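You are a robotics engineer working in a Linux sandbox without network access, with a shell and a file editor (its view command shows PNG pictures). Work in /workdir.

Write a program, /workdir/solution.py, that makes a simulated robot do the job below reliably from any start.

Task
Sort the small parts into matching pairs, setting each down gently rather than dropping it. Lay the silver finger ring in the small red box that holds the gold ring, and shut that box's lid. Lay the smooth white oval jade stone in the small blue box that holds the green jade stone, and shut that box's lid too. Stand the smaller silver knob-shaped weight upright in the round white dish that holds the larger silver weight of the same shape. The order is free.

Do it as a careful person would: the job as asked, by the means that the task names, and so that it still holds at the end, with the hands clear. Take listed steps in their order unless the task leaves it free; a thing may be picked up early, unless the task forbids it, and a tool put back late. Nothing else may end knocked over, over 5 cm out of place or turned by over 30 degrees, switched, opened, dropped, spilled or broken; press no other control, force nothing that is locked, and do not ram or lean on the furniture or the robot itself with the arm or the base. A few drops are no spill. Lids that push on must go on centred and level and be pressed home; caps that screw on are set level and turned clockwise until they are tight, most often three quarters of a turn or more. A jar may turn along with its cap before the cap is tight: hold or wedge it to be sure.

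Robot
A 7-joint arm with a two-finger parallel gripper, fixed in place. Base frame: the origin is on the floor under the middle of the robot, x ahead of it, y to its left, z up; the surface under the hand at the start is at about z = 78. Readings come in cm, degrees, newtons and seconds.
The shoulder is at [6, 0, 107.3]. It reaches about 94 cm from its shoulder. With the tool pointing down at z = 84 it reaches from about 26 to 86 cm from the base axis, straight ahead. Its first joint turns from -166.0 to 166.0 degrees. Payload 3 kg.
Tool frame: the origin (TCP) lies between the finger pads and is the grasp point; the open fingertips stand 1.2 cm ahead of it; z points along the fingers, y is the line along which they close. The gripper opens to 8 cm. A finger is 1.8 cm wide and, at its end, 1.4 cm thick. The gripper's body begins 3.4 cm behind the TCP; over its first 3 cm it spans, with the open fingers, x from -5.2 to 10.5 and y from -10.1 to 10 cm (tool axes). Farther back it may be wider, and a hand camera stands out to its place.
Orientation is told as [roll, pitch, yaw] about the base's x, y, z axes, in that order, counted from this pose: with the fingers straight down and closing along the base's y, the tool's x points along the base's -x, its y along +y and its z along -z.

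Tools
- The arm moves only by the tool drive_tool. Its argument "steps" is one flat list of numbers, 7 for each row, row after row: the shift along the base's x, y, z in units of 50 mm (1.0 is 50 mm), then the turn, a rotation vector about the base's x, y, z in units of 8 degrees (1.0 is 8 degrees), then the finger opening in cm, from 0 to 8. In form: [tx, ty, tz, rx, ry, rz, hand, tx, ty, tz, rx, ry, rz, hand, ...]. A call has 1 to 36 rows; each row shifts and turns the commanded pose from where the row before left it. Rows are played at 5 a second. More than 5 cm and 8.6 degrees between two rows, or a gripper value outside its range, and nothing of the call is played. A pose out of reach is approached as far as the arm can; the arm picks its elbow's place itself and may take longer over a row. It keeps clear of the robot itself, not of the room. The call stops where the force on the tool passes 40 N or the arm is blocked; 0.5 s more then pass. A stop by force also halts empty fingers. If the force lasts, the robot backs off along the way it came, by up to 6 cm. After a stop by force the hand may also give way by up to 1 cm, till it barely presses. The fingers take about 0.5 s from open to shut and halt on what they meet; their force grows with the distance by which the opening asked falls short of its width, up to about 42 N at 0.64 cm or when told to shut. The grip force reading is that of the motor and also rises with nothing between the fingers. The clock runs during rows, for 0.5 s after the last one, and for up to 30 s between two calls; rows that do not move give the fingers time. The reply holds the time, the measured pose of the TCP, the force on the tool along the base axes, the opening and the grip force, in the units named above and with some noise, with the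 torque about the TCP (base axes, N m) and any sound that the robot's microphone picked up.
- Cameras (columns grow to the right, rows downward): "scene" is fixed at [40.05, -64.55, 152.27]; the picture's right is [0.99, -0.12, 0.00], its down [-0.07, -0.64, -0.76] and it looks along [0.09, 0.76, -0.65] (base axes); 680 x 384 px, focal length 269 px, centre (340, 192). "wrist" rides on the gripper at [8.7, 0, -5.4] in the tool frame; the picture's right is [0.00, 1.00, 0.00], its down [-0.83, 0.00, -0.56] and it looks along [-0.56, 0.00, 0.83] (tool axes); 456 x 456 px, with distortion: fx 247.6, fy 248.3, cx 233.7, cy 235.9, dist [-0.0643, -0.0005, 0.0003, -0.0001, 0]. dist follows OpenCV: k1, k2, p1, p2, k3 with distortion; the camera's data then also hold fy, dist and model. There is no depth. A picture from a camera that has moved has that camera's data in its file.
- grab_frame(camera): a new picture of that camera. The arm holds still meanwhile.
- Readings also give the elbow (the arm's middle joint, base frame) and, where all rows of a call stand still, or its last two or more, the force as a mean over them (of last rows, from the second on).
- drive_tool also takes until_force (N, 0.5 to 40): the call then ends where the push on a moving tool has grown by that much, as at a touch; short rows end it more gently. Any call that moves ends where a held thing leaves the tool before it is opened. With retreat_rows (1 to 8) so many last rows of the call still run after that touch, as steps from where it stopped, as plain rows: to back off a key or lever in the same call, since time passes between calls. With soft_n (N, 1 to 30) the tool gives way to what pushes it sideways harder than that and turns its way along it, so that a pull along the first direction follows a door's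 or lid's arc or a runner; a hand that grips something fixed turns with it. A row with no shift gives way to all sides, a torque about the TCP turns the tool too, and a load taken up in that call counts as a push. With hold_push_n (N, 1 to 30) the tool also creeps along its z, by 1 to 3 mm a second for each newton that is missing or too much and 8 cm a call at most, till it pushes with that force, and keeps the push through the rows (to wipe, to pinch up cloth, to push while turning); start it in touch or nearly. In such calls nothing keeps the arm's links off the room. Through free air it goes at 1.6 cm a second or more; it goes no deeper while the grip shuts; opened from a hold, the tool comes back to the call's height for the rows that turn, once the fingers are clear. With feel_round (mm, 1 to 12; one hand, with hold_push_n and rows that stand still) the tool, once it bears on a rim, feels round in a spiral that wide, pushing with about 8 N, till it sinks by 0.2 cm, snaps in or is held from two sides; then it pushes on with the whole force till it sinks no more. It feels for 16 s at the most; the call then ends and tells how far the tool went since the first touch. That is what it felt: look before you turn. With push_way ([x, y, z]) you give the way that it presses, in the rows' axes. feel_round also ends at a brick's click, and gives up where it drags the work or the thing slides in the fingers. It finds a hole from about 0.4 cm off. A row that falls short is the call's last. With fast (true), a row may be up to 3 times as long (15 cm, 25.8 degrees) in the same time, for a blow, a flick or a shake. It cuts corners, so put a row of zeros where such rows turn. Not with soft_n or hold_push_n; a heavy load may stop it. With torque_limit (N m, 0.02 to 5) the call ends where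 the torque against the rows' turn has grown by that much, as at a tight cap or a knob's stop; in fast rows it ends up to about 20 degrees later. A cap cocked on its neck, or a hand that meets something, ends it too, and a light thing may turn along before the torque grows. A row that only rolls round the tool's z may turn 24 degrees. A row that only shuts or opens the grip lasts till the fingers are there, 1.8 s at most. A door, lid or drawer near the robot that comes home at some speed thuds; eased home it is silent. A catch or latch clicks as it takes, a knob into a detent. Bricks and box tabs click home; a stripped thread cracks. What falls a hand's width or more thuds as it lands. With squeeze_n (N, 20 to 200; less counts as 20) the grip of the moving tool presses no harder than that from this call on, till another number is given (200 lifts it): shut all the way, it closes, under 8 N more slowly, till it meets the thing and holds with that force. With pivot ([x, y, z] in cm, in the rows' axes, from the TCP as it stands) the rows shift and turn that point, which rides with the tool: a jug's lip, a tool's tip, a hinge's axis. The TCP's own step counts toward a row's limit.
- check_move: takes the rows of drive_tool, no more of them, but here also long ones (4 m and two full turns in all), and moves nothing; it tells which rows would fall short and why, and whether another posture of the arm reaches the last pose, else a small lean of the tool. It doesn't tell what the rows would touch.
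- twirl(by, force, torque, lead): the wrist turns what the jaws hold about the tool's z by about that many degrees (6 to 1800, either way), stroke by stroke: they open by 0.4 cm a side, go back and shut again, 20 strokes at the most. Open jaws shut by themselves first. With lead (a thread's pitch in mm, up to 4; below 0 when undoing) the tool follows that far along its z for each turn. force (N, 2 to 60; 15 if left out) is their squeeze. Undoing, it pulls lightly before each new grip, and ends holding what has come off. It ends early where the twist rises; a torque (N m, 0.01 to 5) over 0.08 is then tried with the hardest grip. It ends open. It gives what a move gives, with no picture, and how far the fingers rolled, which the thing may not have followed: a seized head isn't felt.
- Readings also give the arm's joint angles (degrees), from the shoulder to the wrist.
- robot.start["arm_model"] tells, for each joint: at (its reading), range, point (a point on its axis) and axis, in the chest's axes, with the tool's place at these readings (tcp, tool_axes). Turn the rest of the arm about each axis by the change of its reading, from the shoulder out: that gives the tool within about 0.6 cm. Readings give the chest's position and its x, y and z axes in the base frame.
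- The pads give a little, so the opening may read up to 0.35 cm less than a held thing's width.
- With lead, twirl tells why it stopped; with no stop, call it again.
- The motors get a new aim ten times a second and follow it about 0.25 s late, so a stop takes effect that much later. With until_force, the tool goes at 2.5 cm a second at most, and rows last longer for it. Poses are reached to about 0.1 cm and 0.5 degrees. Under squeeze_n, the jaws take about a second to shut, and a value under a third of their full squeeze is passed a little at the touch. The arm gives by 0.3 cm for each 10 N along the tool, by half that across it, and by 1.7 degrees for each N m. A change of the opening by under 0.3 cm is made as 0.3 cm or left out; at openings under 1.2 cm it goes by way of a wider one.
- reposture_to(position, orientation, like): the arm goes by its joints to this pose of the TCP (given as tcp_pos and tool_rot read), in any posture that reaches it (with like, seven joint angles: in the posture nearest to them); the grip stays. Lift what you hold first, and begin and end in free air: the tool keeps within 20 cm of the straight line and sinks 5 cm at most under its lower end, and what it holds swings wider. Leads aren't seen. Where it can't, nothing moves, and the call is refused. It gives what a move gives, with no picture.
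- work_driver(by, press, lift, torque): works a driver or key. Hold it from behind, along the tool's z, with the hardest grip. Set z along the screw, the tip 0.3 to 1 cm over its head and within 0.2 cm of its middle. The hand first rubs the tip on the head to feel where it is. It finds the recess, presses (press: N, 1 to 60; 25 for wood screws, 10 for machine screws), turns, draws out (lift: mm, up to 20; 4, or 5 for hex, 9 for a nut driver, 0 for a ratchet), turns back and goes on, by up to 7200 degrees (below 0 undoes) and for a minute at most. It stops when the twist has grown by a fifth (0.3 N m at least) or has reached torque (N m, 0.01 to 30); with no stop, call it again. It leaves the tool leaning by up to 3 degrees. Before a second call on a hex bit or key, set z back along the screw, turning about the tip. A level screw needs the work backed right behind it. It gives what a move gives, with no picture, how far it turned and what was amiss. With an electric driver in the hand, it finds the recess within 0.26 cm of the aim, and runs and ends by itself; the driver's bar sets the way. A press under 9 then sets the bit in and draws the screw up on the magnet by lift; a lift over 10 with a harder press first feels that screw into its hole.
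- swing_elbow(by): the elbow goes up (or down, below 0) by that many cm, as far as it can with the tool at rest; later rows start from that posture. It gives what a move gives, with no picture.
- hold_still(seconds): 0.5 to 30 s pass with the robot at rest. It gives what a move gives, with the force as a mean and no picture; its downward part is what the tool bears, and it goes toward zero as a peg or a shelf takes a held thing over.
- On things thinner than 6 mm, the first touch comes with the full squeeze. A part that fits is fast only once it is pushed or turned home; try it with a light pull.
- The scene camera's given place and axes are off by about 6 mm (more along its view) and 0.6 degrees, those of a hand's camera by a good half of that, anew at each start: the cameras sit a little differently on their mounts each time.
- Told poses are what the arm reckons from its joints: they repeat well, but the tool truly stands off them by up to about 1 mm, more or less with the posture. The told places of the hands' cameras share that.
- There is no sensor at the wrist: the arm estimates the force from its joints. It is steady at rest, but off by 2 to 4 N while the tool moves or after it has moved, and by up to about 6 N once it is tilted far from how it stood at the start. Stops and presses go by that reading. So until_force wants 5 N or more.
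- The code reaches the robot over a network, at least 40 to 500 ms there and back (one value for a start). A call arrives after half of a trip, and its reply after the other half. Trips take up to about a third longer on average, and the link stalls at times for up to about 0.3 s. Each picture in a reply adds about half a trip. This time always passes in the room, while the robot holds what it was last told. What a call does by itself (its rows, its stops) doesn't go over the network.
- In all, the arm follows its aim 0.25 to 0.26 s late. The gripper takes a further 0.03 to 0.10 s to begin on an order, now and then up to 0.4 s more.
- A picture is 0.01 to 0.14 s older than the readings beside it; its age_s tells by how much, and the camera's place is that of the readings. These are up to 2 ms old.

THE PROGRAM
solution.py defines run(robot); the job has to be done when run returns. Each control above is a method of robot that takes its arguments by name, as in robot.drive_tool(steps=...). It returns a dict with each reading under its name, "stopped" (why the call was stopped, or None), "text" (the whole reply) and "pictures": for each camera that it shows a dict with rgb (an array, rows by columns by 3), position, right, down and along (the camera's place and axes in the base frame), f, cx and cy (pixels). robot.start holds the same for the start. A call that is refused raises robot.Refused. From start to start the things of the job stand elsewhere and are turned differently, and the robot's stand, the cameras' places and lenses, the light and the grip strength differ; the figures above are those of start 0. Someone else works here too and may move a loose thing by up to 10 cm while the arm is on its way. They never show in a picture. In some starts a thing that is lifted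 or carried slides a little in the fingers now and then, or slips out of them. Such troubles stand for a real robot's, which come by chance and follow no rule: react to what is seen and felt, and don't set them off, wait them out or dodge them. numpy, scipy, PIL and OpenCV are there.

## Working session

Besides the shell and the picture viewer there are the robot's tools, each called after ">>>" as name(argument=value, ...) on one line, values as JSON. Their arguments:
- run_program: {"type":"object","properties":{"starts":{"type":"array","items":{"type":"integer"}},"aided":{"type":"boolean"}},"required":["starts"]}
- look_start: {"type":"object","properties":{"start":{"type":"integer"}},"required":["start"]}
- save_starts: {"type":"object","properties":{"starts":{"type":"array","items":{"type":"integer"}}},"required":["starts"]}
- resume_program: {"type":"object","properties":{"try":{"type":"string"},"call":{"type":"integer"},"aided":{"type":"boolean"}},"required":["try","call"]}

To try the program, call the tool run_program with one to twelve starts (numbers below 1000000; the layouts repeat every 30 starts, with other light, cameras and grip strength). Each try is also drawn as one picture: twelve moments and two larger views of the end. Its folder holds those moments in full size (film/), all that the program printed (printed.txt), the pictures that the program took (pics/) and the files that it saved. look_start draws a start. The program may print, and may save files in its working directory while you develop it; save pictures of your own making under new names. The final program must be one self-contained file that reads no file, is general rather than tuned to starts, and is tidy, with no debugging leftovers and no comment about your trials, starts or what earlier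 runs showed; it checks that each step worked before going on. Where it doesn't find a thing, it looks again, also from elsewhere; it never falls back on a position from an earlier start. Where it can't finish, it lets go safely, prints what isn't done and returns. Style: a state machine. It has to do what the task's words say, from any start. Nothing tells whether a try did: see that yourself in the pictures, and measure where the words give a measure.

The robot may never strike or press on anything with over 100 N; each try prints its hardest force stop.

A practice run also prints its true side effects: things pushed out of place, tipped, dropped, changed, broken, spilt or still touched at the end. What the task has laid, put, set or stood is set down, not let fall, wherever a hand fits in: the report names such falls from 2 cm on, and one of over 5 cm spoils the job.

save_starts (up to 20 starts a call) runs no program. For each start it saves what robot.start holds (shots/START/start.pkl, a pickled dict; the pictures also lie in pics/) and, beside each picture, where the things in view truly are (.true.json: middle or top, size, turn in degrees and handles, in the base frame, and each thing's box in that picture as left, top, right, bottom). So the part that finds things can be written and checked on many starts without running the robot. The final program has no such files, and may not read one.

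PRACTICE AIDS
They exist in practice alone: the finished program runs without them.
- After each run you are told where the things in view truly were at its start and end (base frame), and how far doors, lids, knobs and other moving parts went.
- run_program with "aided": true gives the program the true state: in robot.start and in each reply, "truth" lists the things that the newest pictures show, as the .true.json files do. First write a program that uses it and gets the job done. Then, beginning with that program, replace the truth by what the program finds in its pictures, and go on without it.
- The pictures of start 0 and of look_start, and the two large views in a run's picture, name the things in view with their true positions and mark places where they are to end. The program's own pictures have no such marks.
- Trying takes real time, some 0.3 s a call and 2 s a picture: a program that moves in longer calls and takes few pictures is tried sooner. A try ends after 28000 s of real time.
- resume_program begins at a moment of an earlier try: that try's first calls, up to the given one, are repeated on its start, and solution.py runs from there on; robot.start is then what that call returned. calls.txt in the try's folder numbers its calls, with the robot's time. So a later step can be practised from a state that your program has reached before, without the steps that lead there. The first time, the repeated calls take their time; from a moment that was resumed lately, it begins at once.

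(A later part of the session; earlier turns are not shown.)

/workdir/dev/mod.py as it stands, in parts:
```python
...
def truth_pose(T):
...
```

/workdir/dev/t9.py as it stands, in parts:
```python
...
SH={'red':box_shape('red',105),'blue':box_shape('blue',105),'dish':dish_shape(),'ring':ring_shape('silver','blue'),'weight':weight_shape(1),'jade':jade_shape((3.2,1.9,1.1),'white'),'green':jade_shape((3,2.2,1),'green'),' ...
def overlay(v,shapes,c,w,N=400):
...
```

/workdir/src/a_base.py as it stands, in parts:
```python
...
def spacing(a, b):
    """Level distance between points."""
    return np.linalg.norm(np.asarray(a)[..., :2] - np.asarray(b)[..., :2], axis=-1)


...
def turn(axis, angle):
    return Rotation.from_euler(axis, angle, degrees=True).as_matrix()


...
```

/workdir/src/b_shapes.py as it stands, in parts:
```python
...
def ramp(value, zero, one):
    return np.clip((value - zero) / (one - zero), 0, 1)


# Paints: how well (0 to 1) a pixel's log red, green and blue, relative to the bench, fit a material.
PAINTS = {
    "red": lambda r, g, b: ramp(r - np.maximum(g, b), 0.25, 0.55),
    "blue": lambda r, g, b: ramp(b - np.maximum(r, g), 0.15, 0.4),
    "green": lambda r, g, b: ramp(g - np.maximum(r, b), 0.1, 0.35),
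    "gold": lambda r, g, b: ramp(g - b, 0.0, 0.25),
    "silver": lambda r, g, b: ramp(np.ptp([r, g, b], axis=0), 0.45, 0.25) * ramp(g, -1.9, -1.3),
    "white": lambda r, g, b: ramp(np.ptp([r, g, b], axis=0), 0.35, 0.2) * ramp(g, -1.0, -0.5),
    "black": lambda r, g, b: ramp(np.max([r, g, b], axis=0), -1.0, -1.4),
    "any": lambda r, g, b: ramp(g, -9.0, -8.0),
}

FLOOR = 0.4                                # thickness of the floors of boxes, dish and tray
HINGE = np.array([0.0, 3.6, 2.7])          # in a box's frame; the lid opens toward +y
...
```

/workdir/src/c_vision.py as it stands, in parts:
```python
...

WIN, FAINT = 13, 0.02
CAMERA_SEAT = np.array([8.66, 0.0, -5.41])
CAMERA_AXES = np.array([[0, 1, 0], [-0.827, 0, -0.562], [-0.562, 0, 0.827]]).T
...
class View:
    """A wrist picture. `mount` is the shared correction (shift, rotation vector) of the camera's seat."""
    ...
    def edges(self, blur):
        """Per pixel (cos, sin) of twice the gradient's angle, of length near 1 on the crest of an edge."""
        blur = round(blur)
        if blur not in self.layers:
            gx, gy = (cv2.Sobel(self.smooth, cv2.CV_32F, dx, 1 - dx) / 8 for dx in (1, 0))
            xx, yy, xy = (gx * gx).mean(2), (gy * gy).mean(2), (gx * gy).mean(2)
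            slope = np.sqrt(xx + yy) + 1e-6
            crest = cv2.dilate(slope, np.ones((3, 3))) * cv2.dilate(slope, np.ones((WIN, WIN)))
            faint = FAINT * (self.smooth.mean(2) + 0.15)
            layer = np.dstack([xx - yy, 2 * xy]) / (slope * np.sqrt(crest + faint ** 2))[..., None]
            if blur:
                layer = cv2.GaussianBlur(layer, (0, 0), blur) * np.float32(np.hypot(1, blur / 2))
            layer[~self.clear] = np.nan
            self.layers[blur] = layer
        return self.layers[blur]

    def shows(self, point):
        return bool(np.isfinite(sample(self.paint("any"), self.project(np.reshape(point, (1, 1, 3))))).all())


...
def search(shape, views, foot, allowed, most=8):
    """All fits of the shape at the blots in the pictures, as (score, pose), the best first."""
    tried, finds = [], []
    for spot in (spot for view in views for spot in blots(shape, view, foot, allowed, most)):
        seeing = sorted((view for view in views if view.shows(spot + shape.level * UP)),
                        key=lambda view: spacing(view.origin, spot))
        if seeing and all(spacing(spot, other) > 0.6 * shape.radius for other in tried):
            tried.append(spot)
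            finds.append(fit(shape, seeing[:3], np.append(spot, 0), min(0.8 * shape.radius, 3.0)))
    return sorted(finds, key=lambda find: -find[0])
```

```bash
cd /workdir; cat src/g_job.py; cat dev/mod.py; ls dev runs shots | head -150
```

```text
# ---------------------------------------------------------------- the job

MAX_SETBACKS = 6      # for each pairing


class Sorter:
    """The state machine. Each state is a method that returns the next state, or None at the end."""

    def __init__(self, robot):
        self.arm, self.scene = Arm(robot), Scene()
        self.job = None              # the pairing at hand
        self.grasp = None            # the tool pose at which the held part was taken
        self.clutter = np.empty((0, 3))

    def run(self):
        state = self.survey
        while state:
            try:
                state = state()
            except Setback as setback:
                print(f"{state.__name__}: {setback}")
                state = self.after_setback(state)

    def after_setback(self, state):
        if state == self.finish:
            return None
        if self.job is None:
            return self.finish
        self.job.setbacks += 1
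        return self.recover if self.job.setbacks < MAX_SETBACKS + 3 else self.finish

    # ------------------------------------------------------------ states

    def survey(self):
        """Finds the bench, then looks it over from its edge and from above."""
        arm, scene = self.arm, self.scene
        bearing, views = azimuth(arm.pose), []
        arm.move(np.array([*raised(SHOULDER, arm.pose[2]) + 29 * heading(bearing), *arm.pose[3:]]))
        for yaw in np.clip(bearing, -65, 65) + np.array([35, 0, -35]):
            arm.move(tool_pose(raised(SHOULDER, TABLE + 34) + 29 * heading(yaw), yaw, 5))
            arm.lift_elbow()
            views.append(arm.look())
        scene.edge = bench_edge(views)
        front = self.look_along_edge(-22)
        calibrate(views + front, arm.mount)
        if not all([scene.find(holder, front) for holder in scene.holders]):
            front = self.look_along_edge(-66)
            for holder in scene.holders:
                scene.find(holder, front)
        scene.note_fixtures(front)
        above = self.look_from_above(16, 0)
        calibrate(views + front + above, arm.mount)
        self.take_stock(above)
        return self.choose

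    def choose(self):
        """Takes up the pairing that is easiest now; shutting a lid often clears the way for another."""
        jobs = [job for job in self.scene.pairings if not job.done and job.setbacks < MAX_SETBACKS]
        if not jobs:
            return self.finish
        self.job = min(jobs, key=lambda job: (not job.inside, self.difficulty(job) + 4 * job.setbacks))
        if self.job.holder.pose is None or (self.job.part.pose is None and not self.job.inside):
            return self.seek
        return self.shut if self.job.inside else self.pick

    def seek(self):
        """Looks the bench over again, from other places each time."""
        depth, yaw = ((20, 35), (10, -35), (24, 0))[self.job.setbacks % 3]
        self.take_stock(self.look_from_above(depth, yaw))
        for thing in (self.job.holder, self.job.part):
            if thing.pose is None:
                raise Setback(f"the {thing.name} is not to be seen")
        return self.choose

    def pick(self):
        arm, part = self.arm, self.job.part
        plan = self.approach(part, lambda: self.plan_pick(self.job))
        if part.shape.grip_level > 1:
            if arm.feel(plan.pose):
                raise Setback(f"the fingers met something beside the {part.name}")
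        else:
            self.touch_down(plan.pose, part)
        arm.grip(0)
        if not part.shape.widths[0] < arm.width < part.shape.widths[1]:
            arm.grip(plan.opening)
            raise Setback(f"the jaws did not close on the {part.name}")
        self.grasp = arm.pose
        arm.load, part.pose = held_points(part, arm.pose), None
        arm.rise(CRUISE)
        self.check_load()
        return self.place

    def place(self):
        arm, job = self.arm, self.job
        plan = self.approach(job.holder, lambda: self.plan_place(job, arm.load, round(self.grasp[4])))
        touched = arm.feel(plan.pose - [0, 0, 0 if job.has_lid else 0.7, 0, 0], pace=0.25)
        self.check_load()
        if touched and arm.pose[2] > plan.pose[2] + 1.0:
            raise Setback(f"the {job.part.name} met something above the {job.holder.name}")
        self.let_go()
        return self.verify

    def verify(self):
        """Looks into the holder for the part."""
        job, used = self.job, []
        for _ in range(3):
            view = self.look_at(job.holder.pose, used)
            if self.scene.follow(job.holder, [view]) and self.scene.find_inside(job.part, job.holder, [view]):
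                job.inside = True
                return self.choose
        raise Setback(f"the {job.part.name} is not in the {job.holder.name}")

    def shut(self):
        """Pushes the lid over from behind and presses it until the catch clicks."""
        arm, box = self.arm, self.job.holder
        self.job.part.pose = self.job.mate.pose = None
        plan = self.approach(box, lambda: self.planner().lid_push(box))
        path, clicks = lid_path(box, plan.pose), arm.clicks
        if arm.feel(path[0], pace=0.5):
            raise Setback(f"the fingers met something behind the {box.name}")
        arm.feel(*path[1:], force=10, pace=0.5)
        for force in (14, 22, 30):
            if arm.clicks == clicks and spacing(arm.pose, path[-1]) < 1:
                arm.feel(raised(path[-1], path[-1][2] - 2), force=force, pace=0.1)
        latched = arm.clicks > clicks
        arm.rise(CRUISE)
        arm.grip(8)
        self.locate(box, [self.look_at(box.pose, [])])
        if box.shape.tilt > 0 or not latched:
            raise Setback(f"the lid of the {box.name} is not home")
        self.job.shut = True
        return self.choose

    def recover(self):
        """Gets clear after a setback and works out what has become of the part."""
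        arm, job = self.arm, self.job
        lost_at = arm.pose if arm.load is not None and arm.width < job.part.shape.widths[0] else None
        arm.rise(CRUISE)
        if lost_at is not None:
            arm.load = None
            if job.holder.pose is not None and spacing(lost_at, job.holder.pose) < 6:
                return self.verify
            self.look_around(job.part, lost_at)
        elif arm.load is not None:
            return self.place if job.setbacks % 2 and job.holder.pose is not None else self.put_back
        return self.choose

    def put_back(self):
        """Sets the held part down where it was taken."""
        self.travel(raised(self.grasp, CRUISE))
        self.arm.feel(self.grasp - [0, 0, 0.2, 0, 0], pace=0.5)
        self.let_go()
        self.look_around(self.job.part, self.grasp)
        return self.choose

    def finish(self):
        for job in self.scene.pairings:
            if not job.inside:
                print(f"Not done: the {job.part.name} is not in the {job.holder.name}.")
            if job.has_lid and not job.shut:
                print(f"Not done: the {job.holder.name} is not shut.")
        if self.arm.load is not None:
            self.arm.feel(raised(self.arm.pose, TABLE))
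            self.let_go()
        self.arm.rise(CRUISE + 4)

    # ------------------------------------------------------------ looking

    def station(self, along, depth, yaw, lean):
        edge = self.scene.edge
        return tool_pose(placed([along, depth, 21], edge), edge[3] + 90 + yaw, lean)

    def look_along_edge(self, first):
        """Pictures from a row of places over the bench's front edge, where nothing stands."""
        stations = [self.station(along, 0, 0, 10) for along in np.arange(first, 70.0)]
        stations = [pose for pose in stations if abs(azimuth(pose)) < 113 and wrist_reach(pose)[0] < 66]
        views = []
        for pose in stations[::11]:
            self.arm.move(pose)
            self.arm.lift_elbow()
            views.append(self.arm.look())
        return views

    def look_from_above(self, depth, yaw):
        """Pictures from a row of places over the stretch of bench that the holders stand on."""
        known = [self.scene.on_bench(holder.pose)[0] for holder in self.scene.holders if holder.pose is not None]
        if not known:
            raise Setback("neither the boxes nor the dish are to be seen")
        self.arm.grip(8)
        views, planner = [], self.planner()
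        for index, along in enumerate(span(max(known) + 4, min(known), 11)):
            options = [self.station(along, depth - back, yaw + 25 * (-1) ** index, -15) for back in (0, 5, 10)]
            options = [pose for pose in options if planner.hand_cost(pose[None])[0] < 2]
            if options:
                self.travel(options[0])
                views.append(self.arm.look())
        return views

    def take_stock(self, views):
        """Searches the pictures for whatever is still missing."""
        for job in self.scene.pairings:
            if job.holder.pose is None:
                self.scene.find(job.holder, views)
        for job in self.scene.pairings:
            if job.inside:
                continue
            if job.holder.pose is not None and views:
                self.scene.find_inside(job.mate, job.holder, [min(views, key=lambda view: spacing(view.origin, job.holder.pose))])
            if job.part.pose is None:
                self.scene.find(job.part, views)

    def look_at(self, point, used):
        plan = self.planner().vantage(point[:3], used)
        if plan.pose is None:
            raise Setback("there is no place to look from")
        if self.arm.load is None:
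            self.arm.rise(CRUISE)
            self.arm.grip(8)
        self.travel(plan.pose)
        view = self.arm.look()
        used.append(view.origin)
        return view

    def look_around(self, thing, point, used=()):
        """Searches for the thing near the point, from several sides."""
        thing.pose, used = None, list(used)
        for _ in range(3):
            if self.scene.find(thing, [self.look_at(point, used)], near=point, within=20):
                return
        raise Setback(f"the {thing.name} is gone")

    def locate(self, thing, views):
        """Updates the thing's pose from the pictures; False if the arm had to go and look for it."""
        if self.scene.follow(thing, views):
            return True
        self.arm.rise(CRUISE)
        self.look_around(thing, thing.pose, [views[-1].origin])
        return False

    # ------------------------------------------------------------ planning and moving

    def planner(self, clutter=()):
        return Planner(np.vstack([self.scene.points(), np.reshape(clutter, (-1, 3))]), self.arm.pose)

    def difficulty(self, job):
        if job.inside or job.holder.pose is None or job.part.pose is None:
            return 0 if job.inside else 1000
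        self.clutter = np.empty((0, 3))
        return min(self.plan_pick(job).cost, 500)

    def plan_pick(self, job):
        """The grasp that is best together with the set-down that follows from it."""
        planner, best = self.planner(self.clutter), Plan(np.inf, None)
        grasps = sorted(planner.grasp(job.part, lean) for lean in LEANS)
        if grasps[0].pose is None and len(self.clutter):
            self.clutter = np.empty((0, 3))
            return self.plan_pick(job)
        least = None
        for grasp in grasps:
            if grasp.cost + (least or 0) - 1 < best.cost and grasp.pose is not None:
                after = self.plan_place(job, held_points(job.part, grasp.pose), round(grasp.pose[4]), planner).cost
                least = min(least or np.inf, after) if np.isfinite(after) else least
                best = min(best, Plan(grasp.cost + after, grasp.pose, grasp.opening))
        return best

    def plan_place(self, job, load, lean, planner=None):
        """A flat part may be let go of a little tilted; the weight keeps the lean it was taken with."""
        planner = planner or self.planner()
        plans = []
        for other in {lean, 0} if job.has_lid else {lean}:
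            plans.append(planner.release(job.holder, load, other, level=not job.has_lid))
            plans[-1].cost += 0.1 * abs(other - lean)
        return min(plans)

    def travel(self, goal):
        self.arm.rise(CRUISE)
        self.arm.move(*self.planner().route(goal), pace=3.0 if self.arm.load is None else 2.0)
        self.arm.lift_elbow()

    def approach(self, thing, make_plan):
        """Brings the tool to just above the planned pose, looking at the thing and planning anew on the way."""
        arm, job, views = self.arm, self.job, []
        self.clutter = np.empty((0, 3))
        for _ in range(10):
            plan = make_plan()
            if plan.pose is None:
                raise Setback(f"there is no room for the hand at the {thing.name}")
            change = plan.pose - arm.pose
            if not views or np.hypot(*change[:2]) > 1.2 or np.abs(change[3:]).max() > 11:
                self.travel(raised(plan.pose, CRUISE))
                views = []
            if arm.load is None:
                arm.grip(plan.opening)
            if views:
                arm.move(raised(plan.pose, min(plan.pose[2] + CLOSE_LOOK, CRUISE)), pace=1.5)
            if len(views) == 2:
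                return plan
            views.append(arm.look())
            if not self.locate(thing, views):
                views = []
            elif thing is job.part:
                self.clutter = clutter_points(views[-1], thing)
            elif arm.load is not None:
                self.scene.find_inside(job.mate, thing, views[:1])
        raise Setback(f"the {thing.name} does not hold still")

    def touch_down(self, goal, part):
        """Feels for the ground beside a flat part and stops just above it."""
        arm = self.arm
        arm.move(raised(goal, goal[2] + 1.8), pace=1.0)
        arm.feel(raised(goal, goal[2] - 0.8), pace=0.15)
        ground = arm.pose[2] - tip_depth(goal[4])
        if ground > max(part.pose[2], TABLE + FLOOR) + 0.3:
            raise Setback(f"the fingers met something beside the {part.name}")
        part.pose[2] = ground
        arm.move(raised(goal, arm.pose[2] + TIP_GAP))

    def check_load(self):
        if self.arm.width < self.job.part.shape.widths[0]:
            raise Setback(f"the {self.job.part.name} has slipped out")

    def let_go(self):
        self.arm.grip(self.arm.width + 0.7)
        self.arm.load = None
        self.arm.rise(CRUISE)


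def held_points(part, tool):
    """The part's points in the tool frame once the jaws have shut; a jade may have turned into line by then."""
    points = (part.points() - tool[:3]) @ tool_axes(*tool[3:])
    if part.shape.period == 180:
        in_line = placed(part.shape.surface, [*part.pose[:3], tool[3]])
        points = np.vstack([points, (in_line - tool[:3]) @ tool_axes(*tool[3:])])
    return points - [0, (points[:, 1].min() + points[:, 1].max()) / 2, 0]


def run(robot):
    Sorter(robot).run()
import glob,os,pickle,time
_src=''.join(open(f).read() for f in sorted(glob.glob('/workdir/src/[a-z]_*.py')))
exec(compile(_src,'solution','exec'))
def truth_pose(T):
    o={}
    for t in T:
        n=t['name']
        if 'centre' not in t: continue
        c=np.array(t['centre'],float); y=t.get('yaw',0); f=t.get('foot_top_z',[0])[0]
        if n=='ring': o['ring' if c[2]<78.6 else 'gold']=np.array([*(c+0.25*heading(y+90))[:2],f,y])
        if n=='jade stone': o['jade' if t['size'][0]>3.1 else 'green']=np.array([*c[:2],f,y])
        if n=='test weight': o['weight' if t['size'][2]<3.5 else 'big']=np.array([*c[:2],f,0])
        if n=='desiccant dish': o['dish']=np.array([*c[:2],f,0])
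        if n=='stone box':
            for col in ('red','blue'):
                if any(l['name']==col+' box lid' and spacing(l['pivot'],c)<3.9 for l in T): o[col]=np.array([*c[:2],f,y])
    return o
dev:
cam.py
collect.py
lib0.py
lib1.py
mod.py
mont.py
mount009_1.npy
mount009_14.npy
mount009_17.npy
mount1.npy
sc0.png
sc1.png
sc2.png
sc3.png
sc4.png
sheet.py
showlog.py
t1.py
t10.py
t11.py
t12.py
t13.py
t2.py
t3.py
t4.py
t5.py
t6.py
t7.py
t8.py
t9.py
tab.py
tab2.py
tab3.py
v1.png
v2.png

runs:
002_start1
004_start1
005_start1
006_start1
007_start1
008_start0
009_start1
009_start12
009_start14
009_start17
009_start19
009_start21
010_start19

shots:
0
1
10
11
12
13
14
15
16
17
18
19
2
20
21
22
23
24
25
26
27
28
29
3
4
5
6
7
8
9
```

```bash
cd /workdir; for f in t5 t9 t11 t12 t13 collect tab2; do echo "=== $f"; cat dev/$f.py; done; cat shots/0/pics/000_wrist.true.json | head -c 2500
```

```text
=== t5
import sys; sys.path.insert(0,'dev')
from mod import *
np.set_printoptions(precision=2,suppress=True,linewidth=200)
SH={'red':(box_shape('red',105),78,'front'),'blue':(box_shape('blue',105),78,'front'),'dish':(dish_shape(),78,'front'),'ring':(ring_shape('silver','blue'),78,'top'),'weight':(weight_shape(1),78,'top'),'jade':(jade_shape((3.2,1.9,1.1),'white'),78.4,'top')}
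for s in (1,14,17):
    log,T=pickle.load(open(f'runs/009_start{s}/log.pkl','rb')); tp=truth_pose(T)
    m=np.zeros(6); V=[(n,View(p,r['gripper_width'],m)) for n,p,r in log]
    t=time.time(); calibrate([v for n,v in V if n in('wide','front','top')],m); m1=m.copy(); t=time.time()-t
    calibrate([v for n,v in V],m); print(s,m1[:3],np.degrees(m1[3:]),'all',m[:3],np.degrees(m[3:]),round(t,1))
    b=tp['blue']; loc=lambda p:(p[...,:3]-b[:3])@turn('z',b[3])
    ok=lambda p:(loc(p)[:,1]>-14)&(loc(p)[:,1]<30)
    for k,(sh,z,kind) in SH.items():
        t=time.time(); F=search(sh,[v for n,v in V if n==kind],z,ok)
        print(' ',k,len(F),round(time.time()-t,1),'|',' '.join(f'{sc:.2f}{"*"+str(p-tp[k]) if spacing(p,tp[k])<1 else loc(p)[:2].round()}' for sc,p in F[:4]),'| true',round(fit(sh,sorted([v for n,v in V if n==kind and v.shows(tp[k][:3]+sh.level*UP)],key=lambda v:spacing(v.origin,tp[k]))[:3],tp[k],0.5,15)[0],2))
=== t9
import sys; sys.path.insert(0,'dev')
from mod import *
SH={'red':box_shape('red',105),'blue':box_shape('blue',105),'dish':dish_shape(),'ring':ring_shape('silver','blue'),'weight':weight_shape(1),'jade':jade_shape((3.2,1.9,1.1),'white'),'green':jade_shape((3,2.2,1),'green'),'gold':ring_shape('gold','green'),'big':weight_shape(1.24)}
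def overlay(v,shapes,c,w,N=400):
    uv=v.project(np.asarray(c,float)); h=max(np.linalg.norm(v.project(c+w*e)-uv) for e in np.eye(3)); S=N/2/h
    M=np.array([[S,0,N/2-S*uv[0]],[0,S,N/2-S*uv[1]]]); im=cv2.warpAffine(v.rgb[:,:,::-1],M,(N,N),flags=cv2.INTER_CUBIC)
    im=np.uint8(255*np.clip(im/max(np.percentile(im,99),1),0,1)**0.7)
    for sh,p in shapes:
        for so,_ in sh.solids:
            hull=cv2.convexHull(v.project(placed(so,p)))[:,0]*S+M[:,2]
            cv2.polylines(im,[np.int32(hull*16)],True,(0,255,255),1,cv2.LINE_AA,4)
    return im
if __name__=='__main__':
  ims=[]
  for s,L in ((1,(('box',0,'blue',8),('box',1,'red',8),('box_low',0,'green',4),('box_low',1,'gold',3),('ring_low',0,'ring',2),('weight_low',0,'weight',2.7),('dish_low',0,'dish',6),('jade_low',0,'jade',2.5))),(17,(('front',4,'blue',8),('dish_low',0,'big',3.3),('dish_low',0,'weight',2.7),('top',1,'dish',6)))):
    log,T=pickle.load(open(f'runs/009_start{s}/log.pkl','rb')); tp=truth_pose(T); m=np.load(f'dev/mount009_{s}.npy')
    for nm,i,k,w in L:
        v=[View(p,8,m) for n,p,r in log if n==nm][i]; c=tp[k][:3]+SH[k].level*UP*0.7
        if k in('red','blue'): c=placed([[0,3,4]],tp[k])[0]
        im=overlay(v,[(SH[k],tp[k])],c,w); sc,p=fit(SH[k],[v],tp[k],0.6,15); cv2.putText(im,f'{sc:.2f} {(p-tp[k]).round(2)}',(5,390),0,0.5,(0,255,0)); ims.append(im)
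  cv2.imwrite('dev/v1.png',np.vstack([np.hstack(ims[i:i+4]) for i in (0,4,8)]))
=== t11
import sys; sys.path.insert(0,'dev')
import mod
from mod import *
np.set_printoptions(precision=2,suppress=True,linewidth=200)
SH={'red':box_shape('red',105),'blue':box_shape('blue',105),'dish':dish_shape(),'ring':ring_shape('silver','blue'),'weight':weight_shape(1),'jade':jade_shape((3.2,1.9,1.1),'white'),'green':jade_shape((3,2.2,1),'green'),'gold':ring_shape('gold','green'),'big':weight_shape(1.24)}
D=[]
for s in (1,14,17):
    log,T=pickle.load(open(f'runs/009_start{s}/log.pkl','rb')); m=np.zeros(6)
    V=[View(p,8,m) for n,p,r in log]; calibrate([v for v,l in zip(V,log) if l[0] in('front','top','wide')],m); [v.apply_mount() for v in V]
    t=np.load(f'dev/mount009_{s}.npy'); print(m[:3],np.degrees(m[3:]),'truth-based',t[:3],np.degrees(t[3:]))
    D.append((truth_pose(T),V))
for mod.WIN,mod.FAINT in ((3,.02),(13,.02),(25,.02),(13,.04)):
    print('WIN',mod.WIN,mod.FAINT)
    for tp,V in D:
        for v in V: v.layers={}
    for k,sh in SH.items():
        R=[]
        for tp,V in D:
            for v in V:
                if v.shows(tp[k][:3]+sh.level*UP) and np.linalg.norm(tp[k][:3]-v.origin)<23:
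                    sc,p=fit(sh,[v],tp[k]+[.3,-.2,0,5*(sh.period>0)],0.8,15); e=p-tp[k]; w=(tp[k][:2]-v.origin[:2]); w/=np.linalg.norm(w)
                    R.append([sc,e[:2]@w,e[0]*w[1]-e[1]*w[0],e[3]])
        R=np.array(R); print(f'  {k:6s}',len(R),'med',np.median(R,0),'mad',1.5*np.median(abs(R-np.median(R,0)),0))
=== t12
import sys; sys.path.insert(0,'dev')
from mod import *
np.set_printoptions(precision=2,suppress=True,linewidth=200)
ims=[];ims2=[]
for s in (14,12,19,17,1,21):
    log,T=pickle.load(open(f'runs/009_start{s}/log.pkl','rb')); m=np.zeros(6)
    V=[(n,View(p,8,m)) for n,p,r in log]; g=lambda k:[v for n,v in V if n==k]
    calibrate(g('wide')+g('front'),m); [v.apply_mount() for n,v in V]
    sc=Scene(); t=time.time(); sc.edge=bench_edge(g('wide')); t1=time.time()-t
    ok=[sc.find(h,g('front')) for h in sc.holders]; t=time.time(); sc.note_fixtures(g('front')); print(s,sc.edge,round(t1,1),ok,[h.pose for h in sc.holders],len(sc.fixtures),round(time.time()-t,1))
    P=sc.on_bench(sc.points()); P=P[np.argsort(P[:,2])]
    im=np.zeros((260,760,3),np.uint8)
    for u in range(0,760,50): im[:,u]=50
    for v in range(0,260,50): im[259-v]=50
    col=cv2.applyColorMap(np.uint8(np.clip(P[:,2]*12,0,255))[:,None],cv2.COLORMAP_JET)[:,0]
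    for p,c in zip(P,col): cv2.circle(im,(int((p[0]+50)*5),259-int(p[1]*5)),1,c.tolist(),-1)
    ims.append(im)
    if s in (1,14,17):
      tp=truth_pose(T)
      for k in ('jade','jade_low'):
        j=sc.parts[0]; j.shape=j.shapes[0]; j.pose=tp['jade']; v=g(k)[0]; sc.follow(j,[v]); C=clutter_points(v,j)
        t=np.arange(-6,6,0.05); G=(lattice(t,t,[0])+j.pose[:3]).reshape(240,240,3); im=cv2.remap(v.rgb[:,:,::-1],v.project(G),None,cv2.INTER_CUBIC)
        for p in C: im[int(round((p[0]-j.pose[0]+6)*20)),int(round((p[1]-j.pose[1]+6)*20))]=(0,0,255)
        for p in placed(lattice([-3.1,20],np.arange(-8,2.4,.05),[0]).tolist()+lattice(np.arange(-3.1,8,.05),[2.4],[0]).tolist(),[*tp['jade'][:3],tp['blue'][3]]):
            i=np.int32(np.round((p[:2]-j.pose[:2]+6)*20))
            if (i>=0).all() and (i<240).all(): im[i[0],i[1]]=(0,255,0)
        ims2.append(cv2.resize(im,(253,253)))
cv2.imwrite('dev/v1.png',np.vstack([np.hstack(ims[i:i+2]) for i in (0,2,4)]+[np.pad(np.hstack(ims2),((0,0),(0,2),(0,0)))]))
=== t13
import sys; sys.path.insert(0,'dev')
from mod import *
np.set_printoptions(precision=2,suppress=True,linewidth=200)
SH={'red':box_shape('red',105),'blue':box_shape('blue',105),'dish':dish_shape(),'ring':ring_shape('silver','blue'),'weight':weight_shape(1),'jade':jade_shape((3.2,1.9,1.1),'white'),'green':jade_shape((3,2.2,1),'green'),'gold':ring_shape('gold','green')}
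F={'red':lambda t:t[:,0]-t[:,1:].max(1),'blue':lambda t:t[:,2]-t[:,:2].max(1),'green':lambda t:t[:,1]-t[:,::2].max(1),'white':lambda t:np.ptp(t,axis=1),'silver':lambda t:np.ptp(t,axis=1),'gold':lambda t:t[:,1]-t[:,2]}
for k,sh in SH.items():
  for s in (1,14,17):
    log,T=pickle.load(open(f'runs/009_start{s}/log.pkl','rb')); m=np.load(f'dev/mount009_{s}.npy'); tp=truth_pose(T)
    so,pa=sh.solids[-1] if k!='weight' else sh.solids[1]; A=[]
    for n,p,r in log:
        v=View(p,8,m)
        if v.shows(tp[k][:3]) and np.linalg.norm(tp[k][:3]-v.origin)<33:
            uv=v.project(placed(so,tp[k])); h=cv2.convexHull(np.float32(uv.mean(0)+0.6*(uv-uv.mean(0))))
            mk=np.zeros((456,456),np.uint8); cv2.fillConvexPoly(mk,np.int32(h+.5),1); A.append(np.log(v.smooth[(mk>0)&v.clear]+0.05))
    A=np.vstack(A); print(k,s,pa,np.percentile(F[pa](A),[10,25,50,75,90]),'g',np.percentile(A[:,1],[10,50,90]),'rgb',np.median(A,0))
=== collect
import numpy as np, pickle
from scipy.spatial.transform import Rotation as Rot
R0=np.diag([-1.,1,-1]); SH=np.array([6.,0])
def rot(yaw,lean): return Rot.from_euler('yz',[-lean,yaw],degrees=True).as_matrix()@R0
def u(a): return np.array([np.cos(np.radians(a)),np.sin(np.radians(a))])
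def az(p): return np.degrees(np.arctan2(p[1],p[0]-6))
class A:
    def __init__(s,r):
        s.r=r; s.L=r.start; s.q=np.array([*s.L['tcp_pos'],0.,0.]); s.log=[]; s.truth={}; s.add(r.start); s.g=8.
    def add(s,L):
        for t in L.get('truth',[]): s.truth[(t['name'],tuple(t.get('centre',t.get('top'))))]=t
    def go(s,xy,z,yaw,lean=0,g=None):
        if g is not None: s.g=g
        yaw=az(xy)+(yaw-az(xy)+119)%360-119
        q=np.array([*xy,z,yaw,lean],float); d=q-s.q
        n=int(max(1,np.ceil(np.linalg.norm(d[:3])/3.5),np.ceil(np.hypot(d[3],d[4])/7.5))); rows=[]
        for i in range(n):
            a,b=s.q+d*i/n,s.q+d*(i+1)/n
            rows.append([*((b-a)[:3]/5),*(Rot.from_matrix(rot(*b[3:])@rot(*a[3:]).T).as_rotvec(degrees=True)/8),s.g])
        for i in range(0,n,36): s.L=s.r.drive_tool(steps=[float(v) for r in rows[i:i+36] for v in r])
        s.q=q
        if s.L['stopped'] or np.linalg.norm(q[:3]-s.L['tcp_pos'])>0.4: print('!!',q.round(1),s.L['tcp_pos'],s.L['tool_rot'],s.L['text'][-200:]); raise RuntimeError
        if abs(s.L['joint angles'][2])>40: print('swing',q.round(1),s.L['joint angles'],s.L['elbow'])
    def snap(s,name):
        r=s.r.grab_frame(camera='wrist'); s.add(r); s.log.append((name,r['pictures']['wrist'],{k:s.L[k] for k in ('tcp_pos','tool_rot','gripper_width','joint angles')}))
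def run(robot):
    a=A(robot)
    try: go(a)
    except RuntimeError: pass
    pickle.dump((a.log,list(a.truth.values())),open('log.pkl','wb'))
def go(a):
    T=lambda n:[t for t in a.truth.values() if t['name']==n]
    a0=az(a.q); a.go(SH+29*u(a0),a.q[2],0)
    for d in (35,0,-35):
        b=np.clip(a0,-65,65)+d; a.go(SH+29*u(b),112,b,5); a.snap('wide')
    bl=T('blue box lid')[0]; bb=min(T('stone box'),key=lambda t:np.hypot(*(np.array(t['centre'])-bl['centre'])[:2]))
    N=bb['yaw']+90; n=u(N); t=u(N-90); d=(np.array(bb['centre'][:2])-SH)@n-14
    for s in np.arange(-24,70,11):
        p=SH+n*(d+0)+t*s
        if az(p)<113 and np.hypot(*(p-SH))<78: a.go(p,99,N,10); a.snap('front')
    for s in np.arange(60,-5,-15):
        p=SH+n*(d+16)+t*s
        if np.hypot(*(p-SH))<76: a.go(p,99,N,-15); a.snap('top')
    def near(c,name,yaw,low):
        c=np.array(c[:2]); r=np.hypot(*(c-SH)); lean=max(0,(r-77)*2.6)
        a.go(c-3*u(yaw),92,yaw,min(lean,25)); a.snap(name)
        lids=[np.array(t['centre'][:2]) for t in T('blue box lid')+T('red box lid')]
        if low and min(np.hypot(*(l-c)) for l in lids)>(14 if name!='box' else 0):
            a.go(c-(2 if name=='box' else 1)*u(yaw),low,yaw,lean); a.snap(name+'_low'); a.go(c-3*u(yaw),92,yaw,min(lean,25))
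    w=[t for t in T('test weight') if t['size'][2]<3.5][0]['centre']; near(w,'weight',az(w),86)
    dd=T('gel dish')[0]['top']; near(dd,'dish',az(dd)+15,87)
    j=[t for t in T('jade stone') if t['size'][0]>3.1][0]['centre']; near(j,'jade',N+15,85)
    near(bb['centre'],'box',N,85)
    r=[t for t in T('ring') if t['centre'][2]<78.6]
    if r: near(r[0]['centre'],'ring',az(r[0]['centre'])+60,84)
    rb=[t for t in T('stone box') if t is not bb and t['centre']!=bb['centre']][0]; near(rb['centre'],'box',rb['yaw']+90,85)
=== tab2
import json,pickle,numpy as np
for s in range(30):
    d=pickle.load(open(f'shots/{s}/start.pkl','rb'))
    th={}
    for c in ('scene','wrist'):
        for t in json.load(open(f'shots/{s}/pics/000_{c}.true.json'))['things']:
            th[(t['name'],tuple(t.get('centre',t.get('top'))))]=t
    L=list(th.values())
    bl=[t for t in L if t['name']=='blue box lid'][0]
    boxes=[t for t in L if t['name']=='stone box']
    bb=min(boxes,key=lambda t:np.hypot(*(np.array(t['centre'])-bl['centre'])[:2]))
    a=np.radians(bb['yaw']);R=np.array([[np.cos(a),np.sin(a)],[-np.sin(a),np.cos(a)]])
    f=lambda p:np.round(R@(np.array(p[:2])-bb['centre'][:2]),1).tolist()
    rb=[t for t in boxes if t is not bb]
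    ring=[t for t in L if t['name']=='ring' and t['centre'][2]<78.6]
    w=[t for t in L if t['name']=='test weight' and t['size'][2]<3.5]
    print(s,'blue',bb['centre'][:2],bb['yaw'],'robot',f([0,0]),'tcp',f(d['tcp_pos']),d['tcp_pos'][2],'| red',[(f(t['centre']),t['yaw']-bb['yaw']) for t in rb],'ring',[f(t['centre']) for t in ring],'w',[f(t['centre']) for t in w], 'cam',f(d['pictures']['scene']['position']))
{"time_s": 0.0, "things": [{"name": "ring", "centre": [35.4, 52.1, 78.4], "size": [2.2, 2.7, 0.8], "yaw": -166.0, "tilt": 0, "foot_top_z": [78.0, 78.8], "box": [210, 322, 223, 331]}, {"name": "stone box", "centre": [20.8, 65.8, 79.3], "size": [7.0, 7.0, 2.6], "yaw": 60.0, "tilt": 0, "foot_top_z": [78.0, 80.6], "box": [266, 254, 319, 302]}, {"name": "red box lid", "centre": [16.2, 68.5, 84.5], "handles": [[15.2, 69.0, 88.3]], "moves": "turns", "axis": [-0.5, -0.87, 0.0], "pivot": [17.7, 67.6, 80.7], "now": 105.0, "shut_open": [0.0, 105.0], "box": [292, 258, 354, 306]}, {"name": "jade stone", "centre": [30.4, 81.3, 78.9], "size": [3.2, 1.9, 1.1], "yaw": 148.0, "tilt": 0, "foot_top_z": [78.4, 79.5], "box": [360, 305, 371, 312]}, {"name": "stone box", "centre": [47.0, 59.0, 79.3], "size": [7.0, 7.0, 2.6], "yaw": 0.0, "tilt": 0, "foot_top_z": [78.0, 80.6], "box": [234, 348, 265, 374]}, {"name": "blue box lid", "centre": [47.0, 64.3, 84.5], "handles": [[47.0, 65.4, 88.3]], "moves": "turns", "axis": [-1.0, 0.0, 0.0], "pivot": [47.0, 62.6, 80.7], "now": 105.0, "shut_open": [0.0, 105.0], "box": [263, 358, 286, 409]}, {"name": "test weight", "centre": [57.8, 61.2, 79.6], "size": [1.8, 1.8, 3.2], "yaw": -152.0, "tilt": 0, "foot_top_z": [78.0, 81.2], "box": [251, 376, 259, 391]}, {"name": "gel dish", "top": [65.0, 59.0, 78.4], "size": [5.7, 5.7], "yaw": 0.0}, {"name": "focus knob",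 "centre": [-9.8, 68.5, 97.7], "handles": [[-4.3, 68.5, 97.7]], "moves": "turns", "axis": [1.0, 0.0, 0.0], "pivot": [-9.8, 68.5, 97.7], "now": -0.8, "shut_open": [-90.0, 180.0], "box": [409, 124, 493, 225]}, {"name": "microscope head", "centre": [-11.1, 75.2, 112.2], "moves": "slides", "axis": [0.0, 0.0, 1.0], "now": -0.0, "shut_open": [-0.6, 1.2]}, {"name": "microscope lamp switch", "centre": [-2.8, 64.4, 81.5], "handles": [[-2.8, 65.1, 82.1]], "moves": "turns", "axis": [-1.0, 0.0, 0.0], "pivot": [-2.8, 64.5, 81.2], "now": -12.0, "shut_open": [-12.0, 12.0], "box": [301, 127, 327, 144]}, {"name": "gem microscope", "centre": [-8.7, 80.5, 91.1], "size": [19.4, 37.1, 26.2], "yaw": 0.0, "tilt": 0, "foot_top_z": [78.0, 104.2], "box": [284, -23, 493, 195]}, {"name": "ring", "centre": [20.4, 64.7, 78.8], "size": [2.2, 2.7, 0.8], "yaw": 60.0, "tilt": 0, "foot_top_z": [78.4, 79.2], "box": [282, 268, 294, 281]}, {"name": "test ticket", "centre": [22.0, 78.5, 78.0], "size": [7.4, 10.5, 0.0], "yaw": 3.0, "tilt": 0, "foot_top_z": [78.0, 78.0], "box": [332, 260, 396, 292]}, {"name": "paper cup", "centre":
```

View /workdir/start0/pics/000_scene.png

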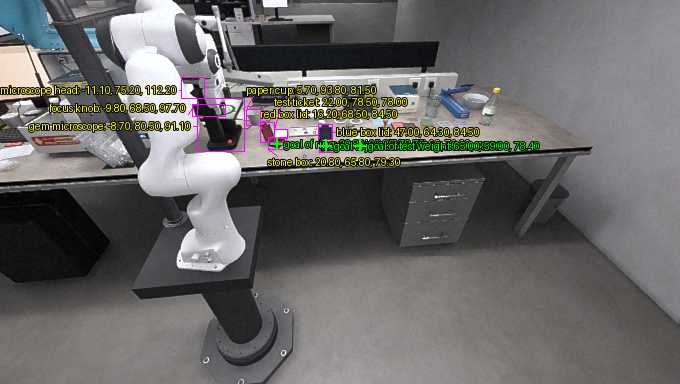

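```bash
cd /workdir; python - <<'E'
import re
s=open('src/b_shapes.py').read()
old=s[s.index('PAINTS = {'):s.index('FLOOR = 0.4')]
new='''PAINTS = {
    "red": lambda r, g, b: ramp(r - np.maximum(g, b), 0.15, 0.3),
    "blue": lambda r, g, b: ramp(b - np.maximum(r, g), 0.05, 0.15) * ramp(r, -0.3, -0.6),
    "green": lambda r, g, b: ramp(g - np.maximum(r, b), 0.03, 0.12),
    "gold": lambda r, g, b: ramp(g - b, 0.0, 0.2),
    "silver": lambda r, g, b: ramp(np.ptp([r, g, b], axis=0), 0.32, 0.17) * ramp(g, -1.7, -1.1),
    "white": lambda r, g, b: ramp(np.ptp([r, g, b], axis=0), 0.24, 0.13) * ramp(g, -0.6, -0.2),
    "black": lambda r, g, b: ramp(np.max([r, g, b], axis=0), -1.0, -1.4),
    "any": lambda r, g, b: ramp(g, -9.0, -8.0),
}

'''
open('src/b_shapes.py','w').write(s.replace(old,new))
s=open('src/c_vision.py').read()
s=s.replace('WIN, FAINT = 13, 0.02\n','').replace('(WIN, WIN)','(13, 13)').replace('FAINT *','0.02 *')
s=s.replace('min(0.8 * shape.radius, 3.0)','shape.radius if shape.paint else 0.8 * shape.radius')
open('src/c_vision.py','w').write(s)
E
cat > dev/build.sh <<'E'
#!/bin/bash
# build.sh [hook]: concatenates src into solution.py; with "hook" the logging wrapper is appended
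cd /workdir; cat src/[a-z]_*.py > solution.py
[ "$1" = hook ] && cat dev/hook.py >> solution.py
[ -n "$2" ] && cat "$2" >> solution.py
python -c "import ast;ast.parse(open('solution.py').read())"
E
chmod +x dev/build.sh; time python dev/t5.py; python dev/t12.py
```

```text
1 [0.12 0.21 0.45] [-0.1   0.09  0.12] all [0.11 0.2  0.45] [-0.16  0.1   0.08] 0.6
  red 3 0.5 | 0.55*[ 0.08 -0.05  0.    0.25] 0.30*[-0.3  -0.72  0.    6.81] 0.05[-53.  11.] | true 0.55
  blue 6 1.0 | 0.54*[ 0.08 -0.06  0.   -0.94] 0.54*[ 0.08 -0.09  0.   -0.94] 0.25[-0.  9.] 0.24[-0.  9.] | true 0.54
  dish 39 1.0 | 0.50*[ 0.13 -0.16  0.    0.  ] 0.50*[ 0.13 -0.15  0.    0.  ] 0.50*[ 0.18 -0.02  0.    0.  ] 0.24[23. 13.] | true 0.5
  ring 24 2.5 | 0.23*[ 0.08 -0.07  0.    3.75] 0.23*[ 0.08 -0.07  0.    3.75] 0.19[ 9. 17.] 0.18[20. 18.] | true 0.23
  weight 31 1.0 | 0.29*[ 0.02 -0.03  0.    0.  ] 0.24[15. 22.] 0.23[17. -0.] 0.17[20. 16.] | true 0.26
  jade 23 0.7 | 0.43*[   0.45    0.27    0.   -166.75] 0.40[ 8. 17.] 0.35[ 8. 17.] 0.24[ -9. -11.] | true 0.43
14 [ 0.03  0.03 -0.08] [0.17 0.13 0.16] all [ 0.04  0.05 -0.08] [0.29 0.14 0.18] 0.7
  red 7 1.1 | 0.54*[-0.   -0.08  0.    0.19] 0.54*[ 0.   -0.09  0.    0.19] 0.19[-41.  10.] 0.18[-41.  10.] | true 0.54
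  blue 4 0.8 | 0.56*[ 0.07 -0.02  0.    0.  ] 0.54*[ 0.22 -0.04  0.    0.  ] 0.27[-0.  9.] 0.04[-58.  10.] | true 0.56
  dish 44 1.1 | 0.51*[-0.02 -0.01  0.    0.  ] 0.27[-17.  13.] 0.22[47. 11.] 0.21[19. 13.] | true 0.51
  ring 29 3.6 | 0.26*[-0.13 -0.1   0.    8.12] 0.17[23. 18.] 0.16[-0. 12.] 0.15[20. 18.] | true 0.26
  weight 39 1.3 | 0.18[15. 21.] 0.18[15. 21.] 0.16[ 8. 16.] 0.14[20. 16.] | true 0.34
  jade 29 0.8 | 0.48*[ 0.21 -0.23  0.    2.  ] 0.41[23. 18.] 0.40[21. 18.] 0.30[ 9. 17.] | true 0.48
17 [0.29 0.02 0.12] [-0.02 -0.05  0.41] all [0.29 0.02 0.12] [-0.01 -0.07  0.4 ] 0.5
  red 2 0.3 | 0.45*[-0.05  0.11  0.   -0.31] 0.05[-51.  11.] | true 0.47
  blue 6 0.8 | 0.52*[-0.03  0.08  0.    0.  ] 0.51*[0.04 0.1  0.   0.94] 0.22[-0.  9.] 0.22[0. 9.] | true 0.53
  dish 40 0.9 | 0.51*[ 0. -0.  0.  0.] 0.51*[ 0.03 -0.    0.    0.  ] 0.51*[-0.   -0.01  0.    0.  ] 0.22[-16.  13.] | true 0.51
  ring 27 2.4 | 0.31[24. 18.] 0.23[20. 18.] 0.18[ 9. 17.] 0.18[ 9. 17.] | true 0.13
  weight 30 0.9 | 0.42*[0.   0.04 0.   0.  ] 0.28[14. 22.] 0.23[17. -0.] 0.19[ 7. -4.] | true 0.42
  jade 24 0.7 | 0.49[23. 18.] 0.48[21. 18.] 0.47*[   0.03    0.23    0.   -180.81] 0.44[ 8. 17.] | true 0.47
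14 [ 36.   0.  78. -90.] 0.2 [np.True_, np.True_, np.True_] [array([ 49.19, -37.03,  78.  , -90.  ]), array([ 49.94,   1.01,  78.  , -62.81]), array([ 49.07, -55.02,  78.  ,   0.  ])] 19018 2.7
12 [ 31.81  25.81  78.   -45.  ] 0.2 [np.True_, np.True_, np.True_] [array([ 64.31,  11.95,  78.  , -45.  ]), array([  36.82,   39.72,   78.  , -173.44]), array([77.08, -0.78, 78.  ,  0.  ])] 12032 2.5
19 [ 6.  40.5 78.   0. ] 0.2 [np.True_, np.True_, np.True_] [array([42.07, 54.29, 78.  ,  0.  ]), array([ 4.97, 65.86, 78.  , 31.88]), array([60.1 , 54.15, 78.  ,  0.  ])] 6538 1.9
17 [ 6.  40.5 78.   0. ] 0.2 [np.True_, np.True_, np.True_] [array([36.94, 54.05, 78.  ,  0.  ]), array([   2.22,   44.9 ,   78.  , -160.31]), array([55.  , 53.96, 78.  ,  0.  ])] 7932 2.1
1 [ 6.  40.5 78.   0. ] 0.2 [np.True_, np.True_, np.True_] [array([37.09, 53.88, 78.  , -0.94]), array([   2.1 ,   52.51,   78.  , -138.75]), array([55.15, 53.8 , 78.  ,  0.  ])] 7576 2.3
21 [ 6.  45.5 78.   0. ] 0.2 [np.True_, np.True_, np.True_] [array([46.94, 59.  , 78.  ,  0.  ]), array([11.35, 59.37, 78.  , 62.81]), array([64.91, 58.93, 78.  ,  0.  ])] 4688 1.8
real	0m27.759s
user	0m30.415s
sys	0m0.378s
```

```bash
cd /workdir; cat > dev/t14.py <<'E'
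import sys; sys.path.insert(0,'dev')
from t9 import *
ims=[]
for s in (1,14,17):
    log,T=pickle.load(open(f'runs/009_start{s}/log.pkl','rb')); tp=truth_pose(T); m=np.load(f'dev/mount009_{s}.npy')
    V=[View(p,8,m) for n,p,r in log if n=='top']
    b=tp['blue']; loc=lambda p:(p[...,:3]-b[:3])@turn('z',b[3]); ok=lambda p:(loc(p)[:,1]>-14)&(loc(p)[:,1]<30)
    row=[]
    for k,z in (('jade',78.4),('ring',78),('weight',78)):
        F=[(sc,p) for sc,p in search(SH[k],V,z,ok) if spacing(p,tp[k])>1][:2]
        F=[fit(SH[k],sorted([v for v in V if v.shows(tp[k][:3])],key=lambda v:spacing(v.origin,tp[k]))[:3],tp[k],0.3,15)]+F
        for sc,p in F:
            v=min([v for v in V if v.shows(p[:3]+SH[k].level*UP)],key=lambda v:spacing(v.origin,p)); im=overlay(v,[],p[:3]+SH[k].level*UP*.6,3,180); cv2.putText(im,f'{k} {sc:.2f}',(3,12),0,0.45,(0,255,0)); row.append(im)
    ims.append(np.hstack(row))
    if s==14: top=np.hstack([v.rgb[:,:,::-1] for v in V[:4]])
im=np.vstack(ims); top=cv2.resize(top,(im.shape[1],im.shape[1]*top.shape[0]//top.shape[1]))
cv2.imwrite('dev/v1.png',np.vstack([im,top]))
E
python dev/t14.py
```

```text
(no output)
```

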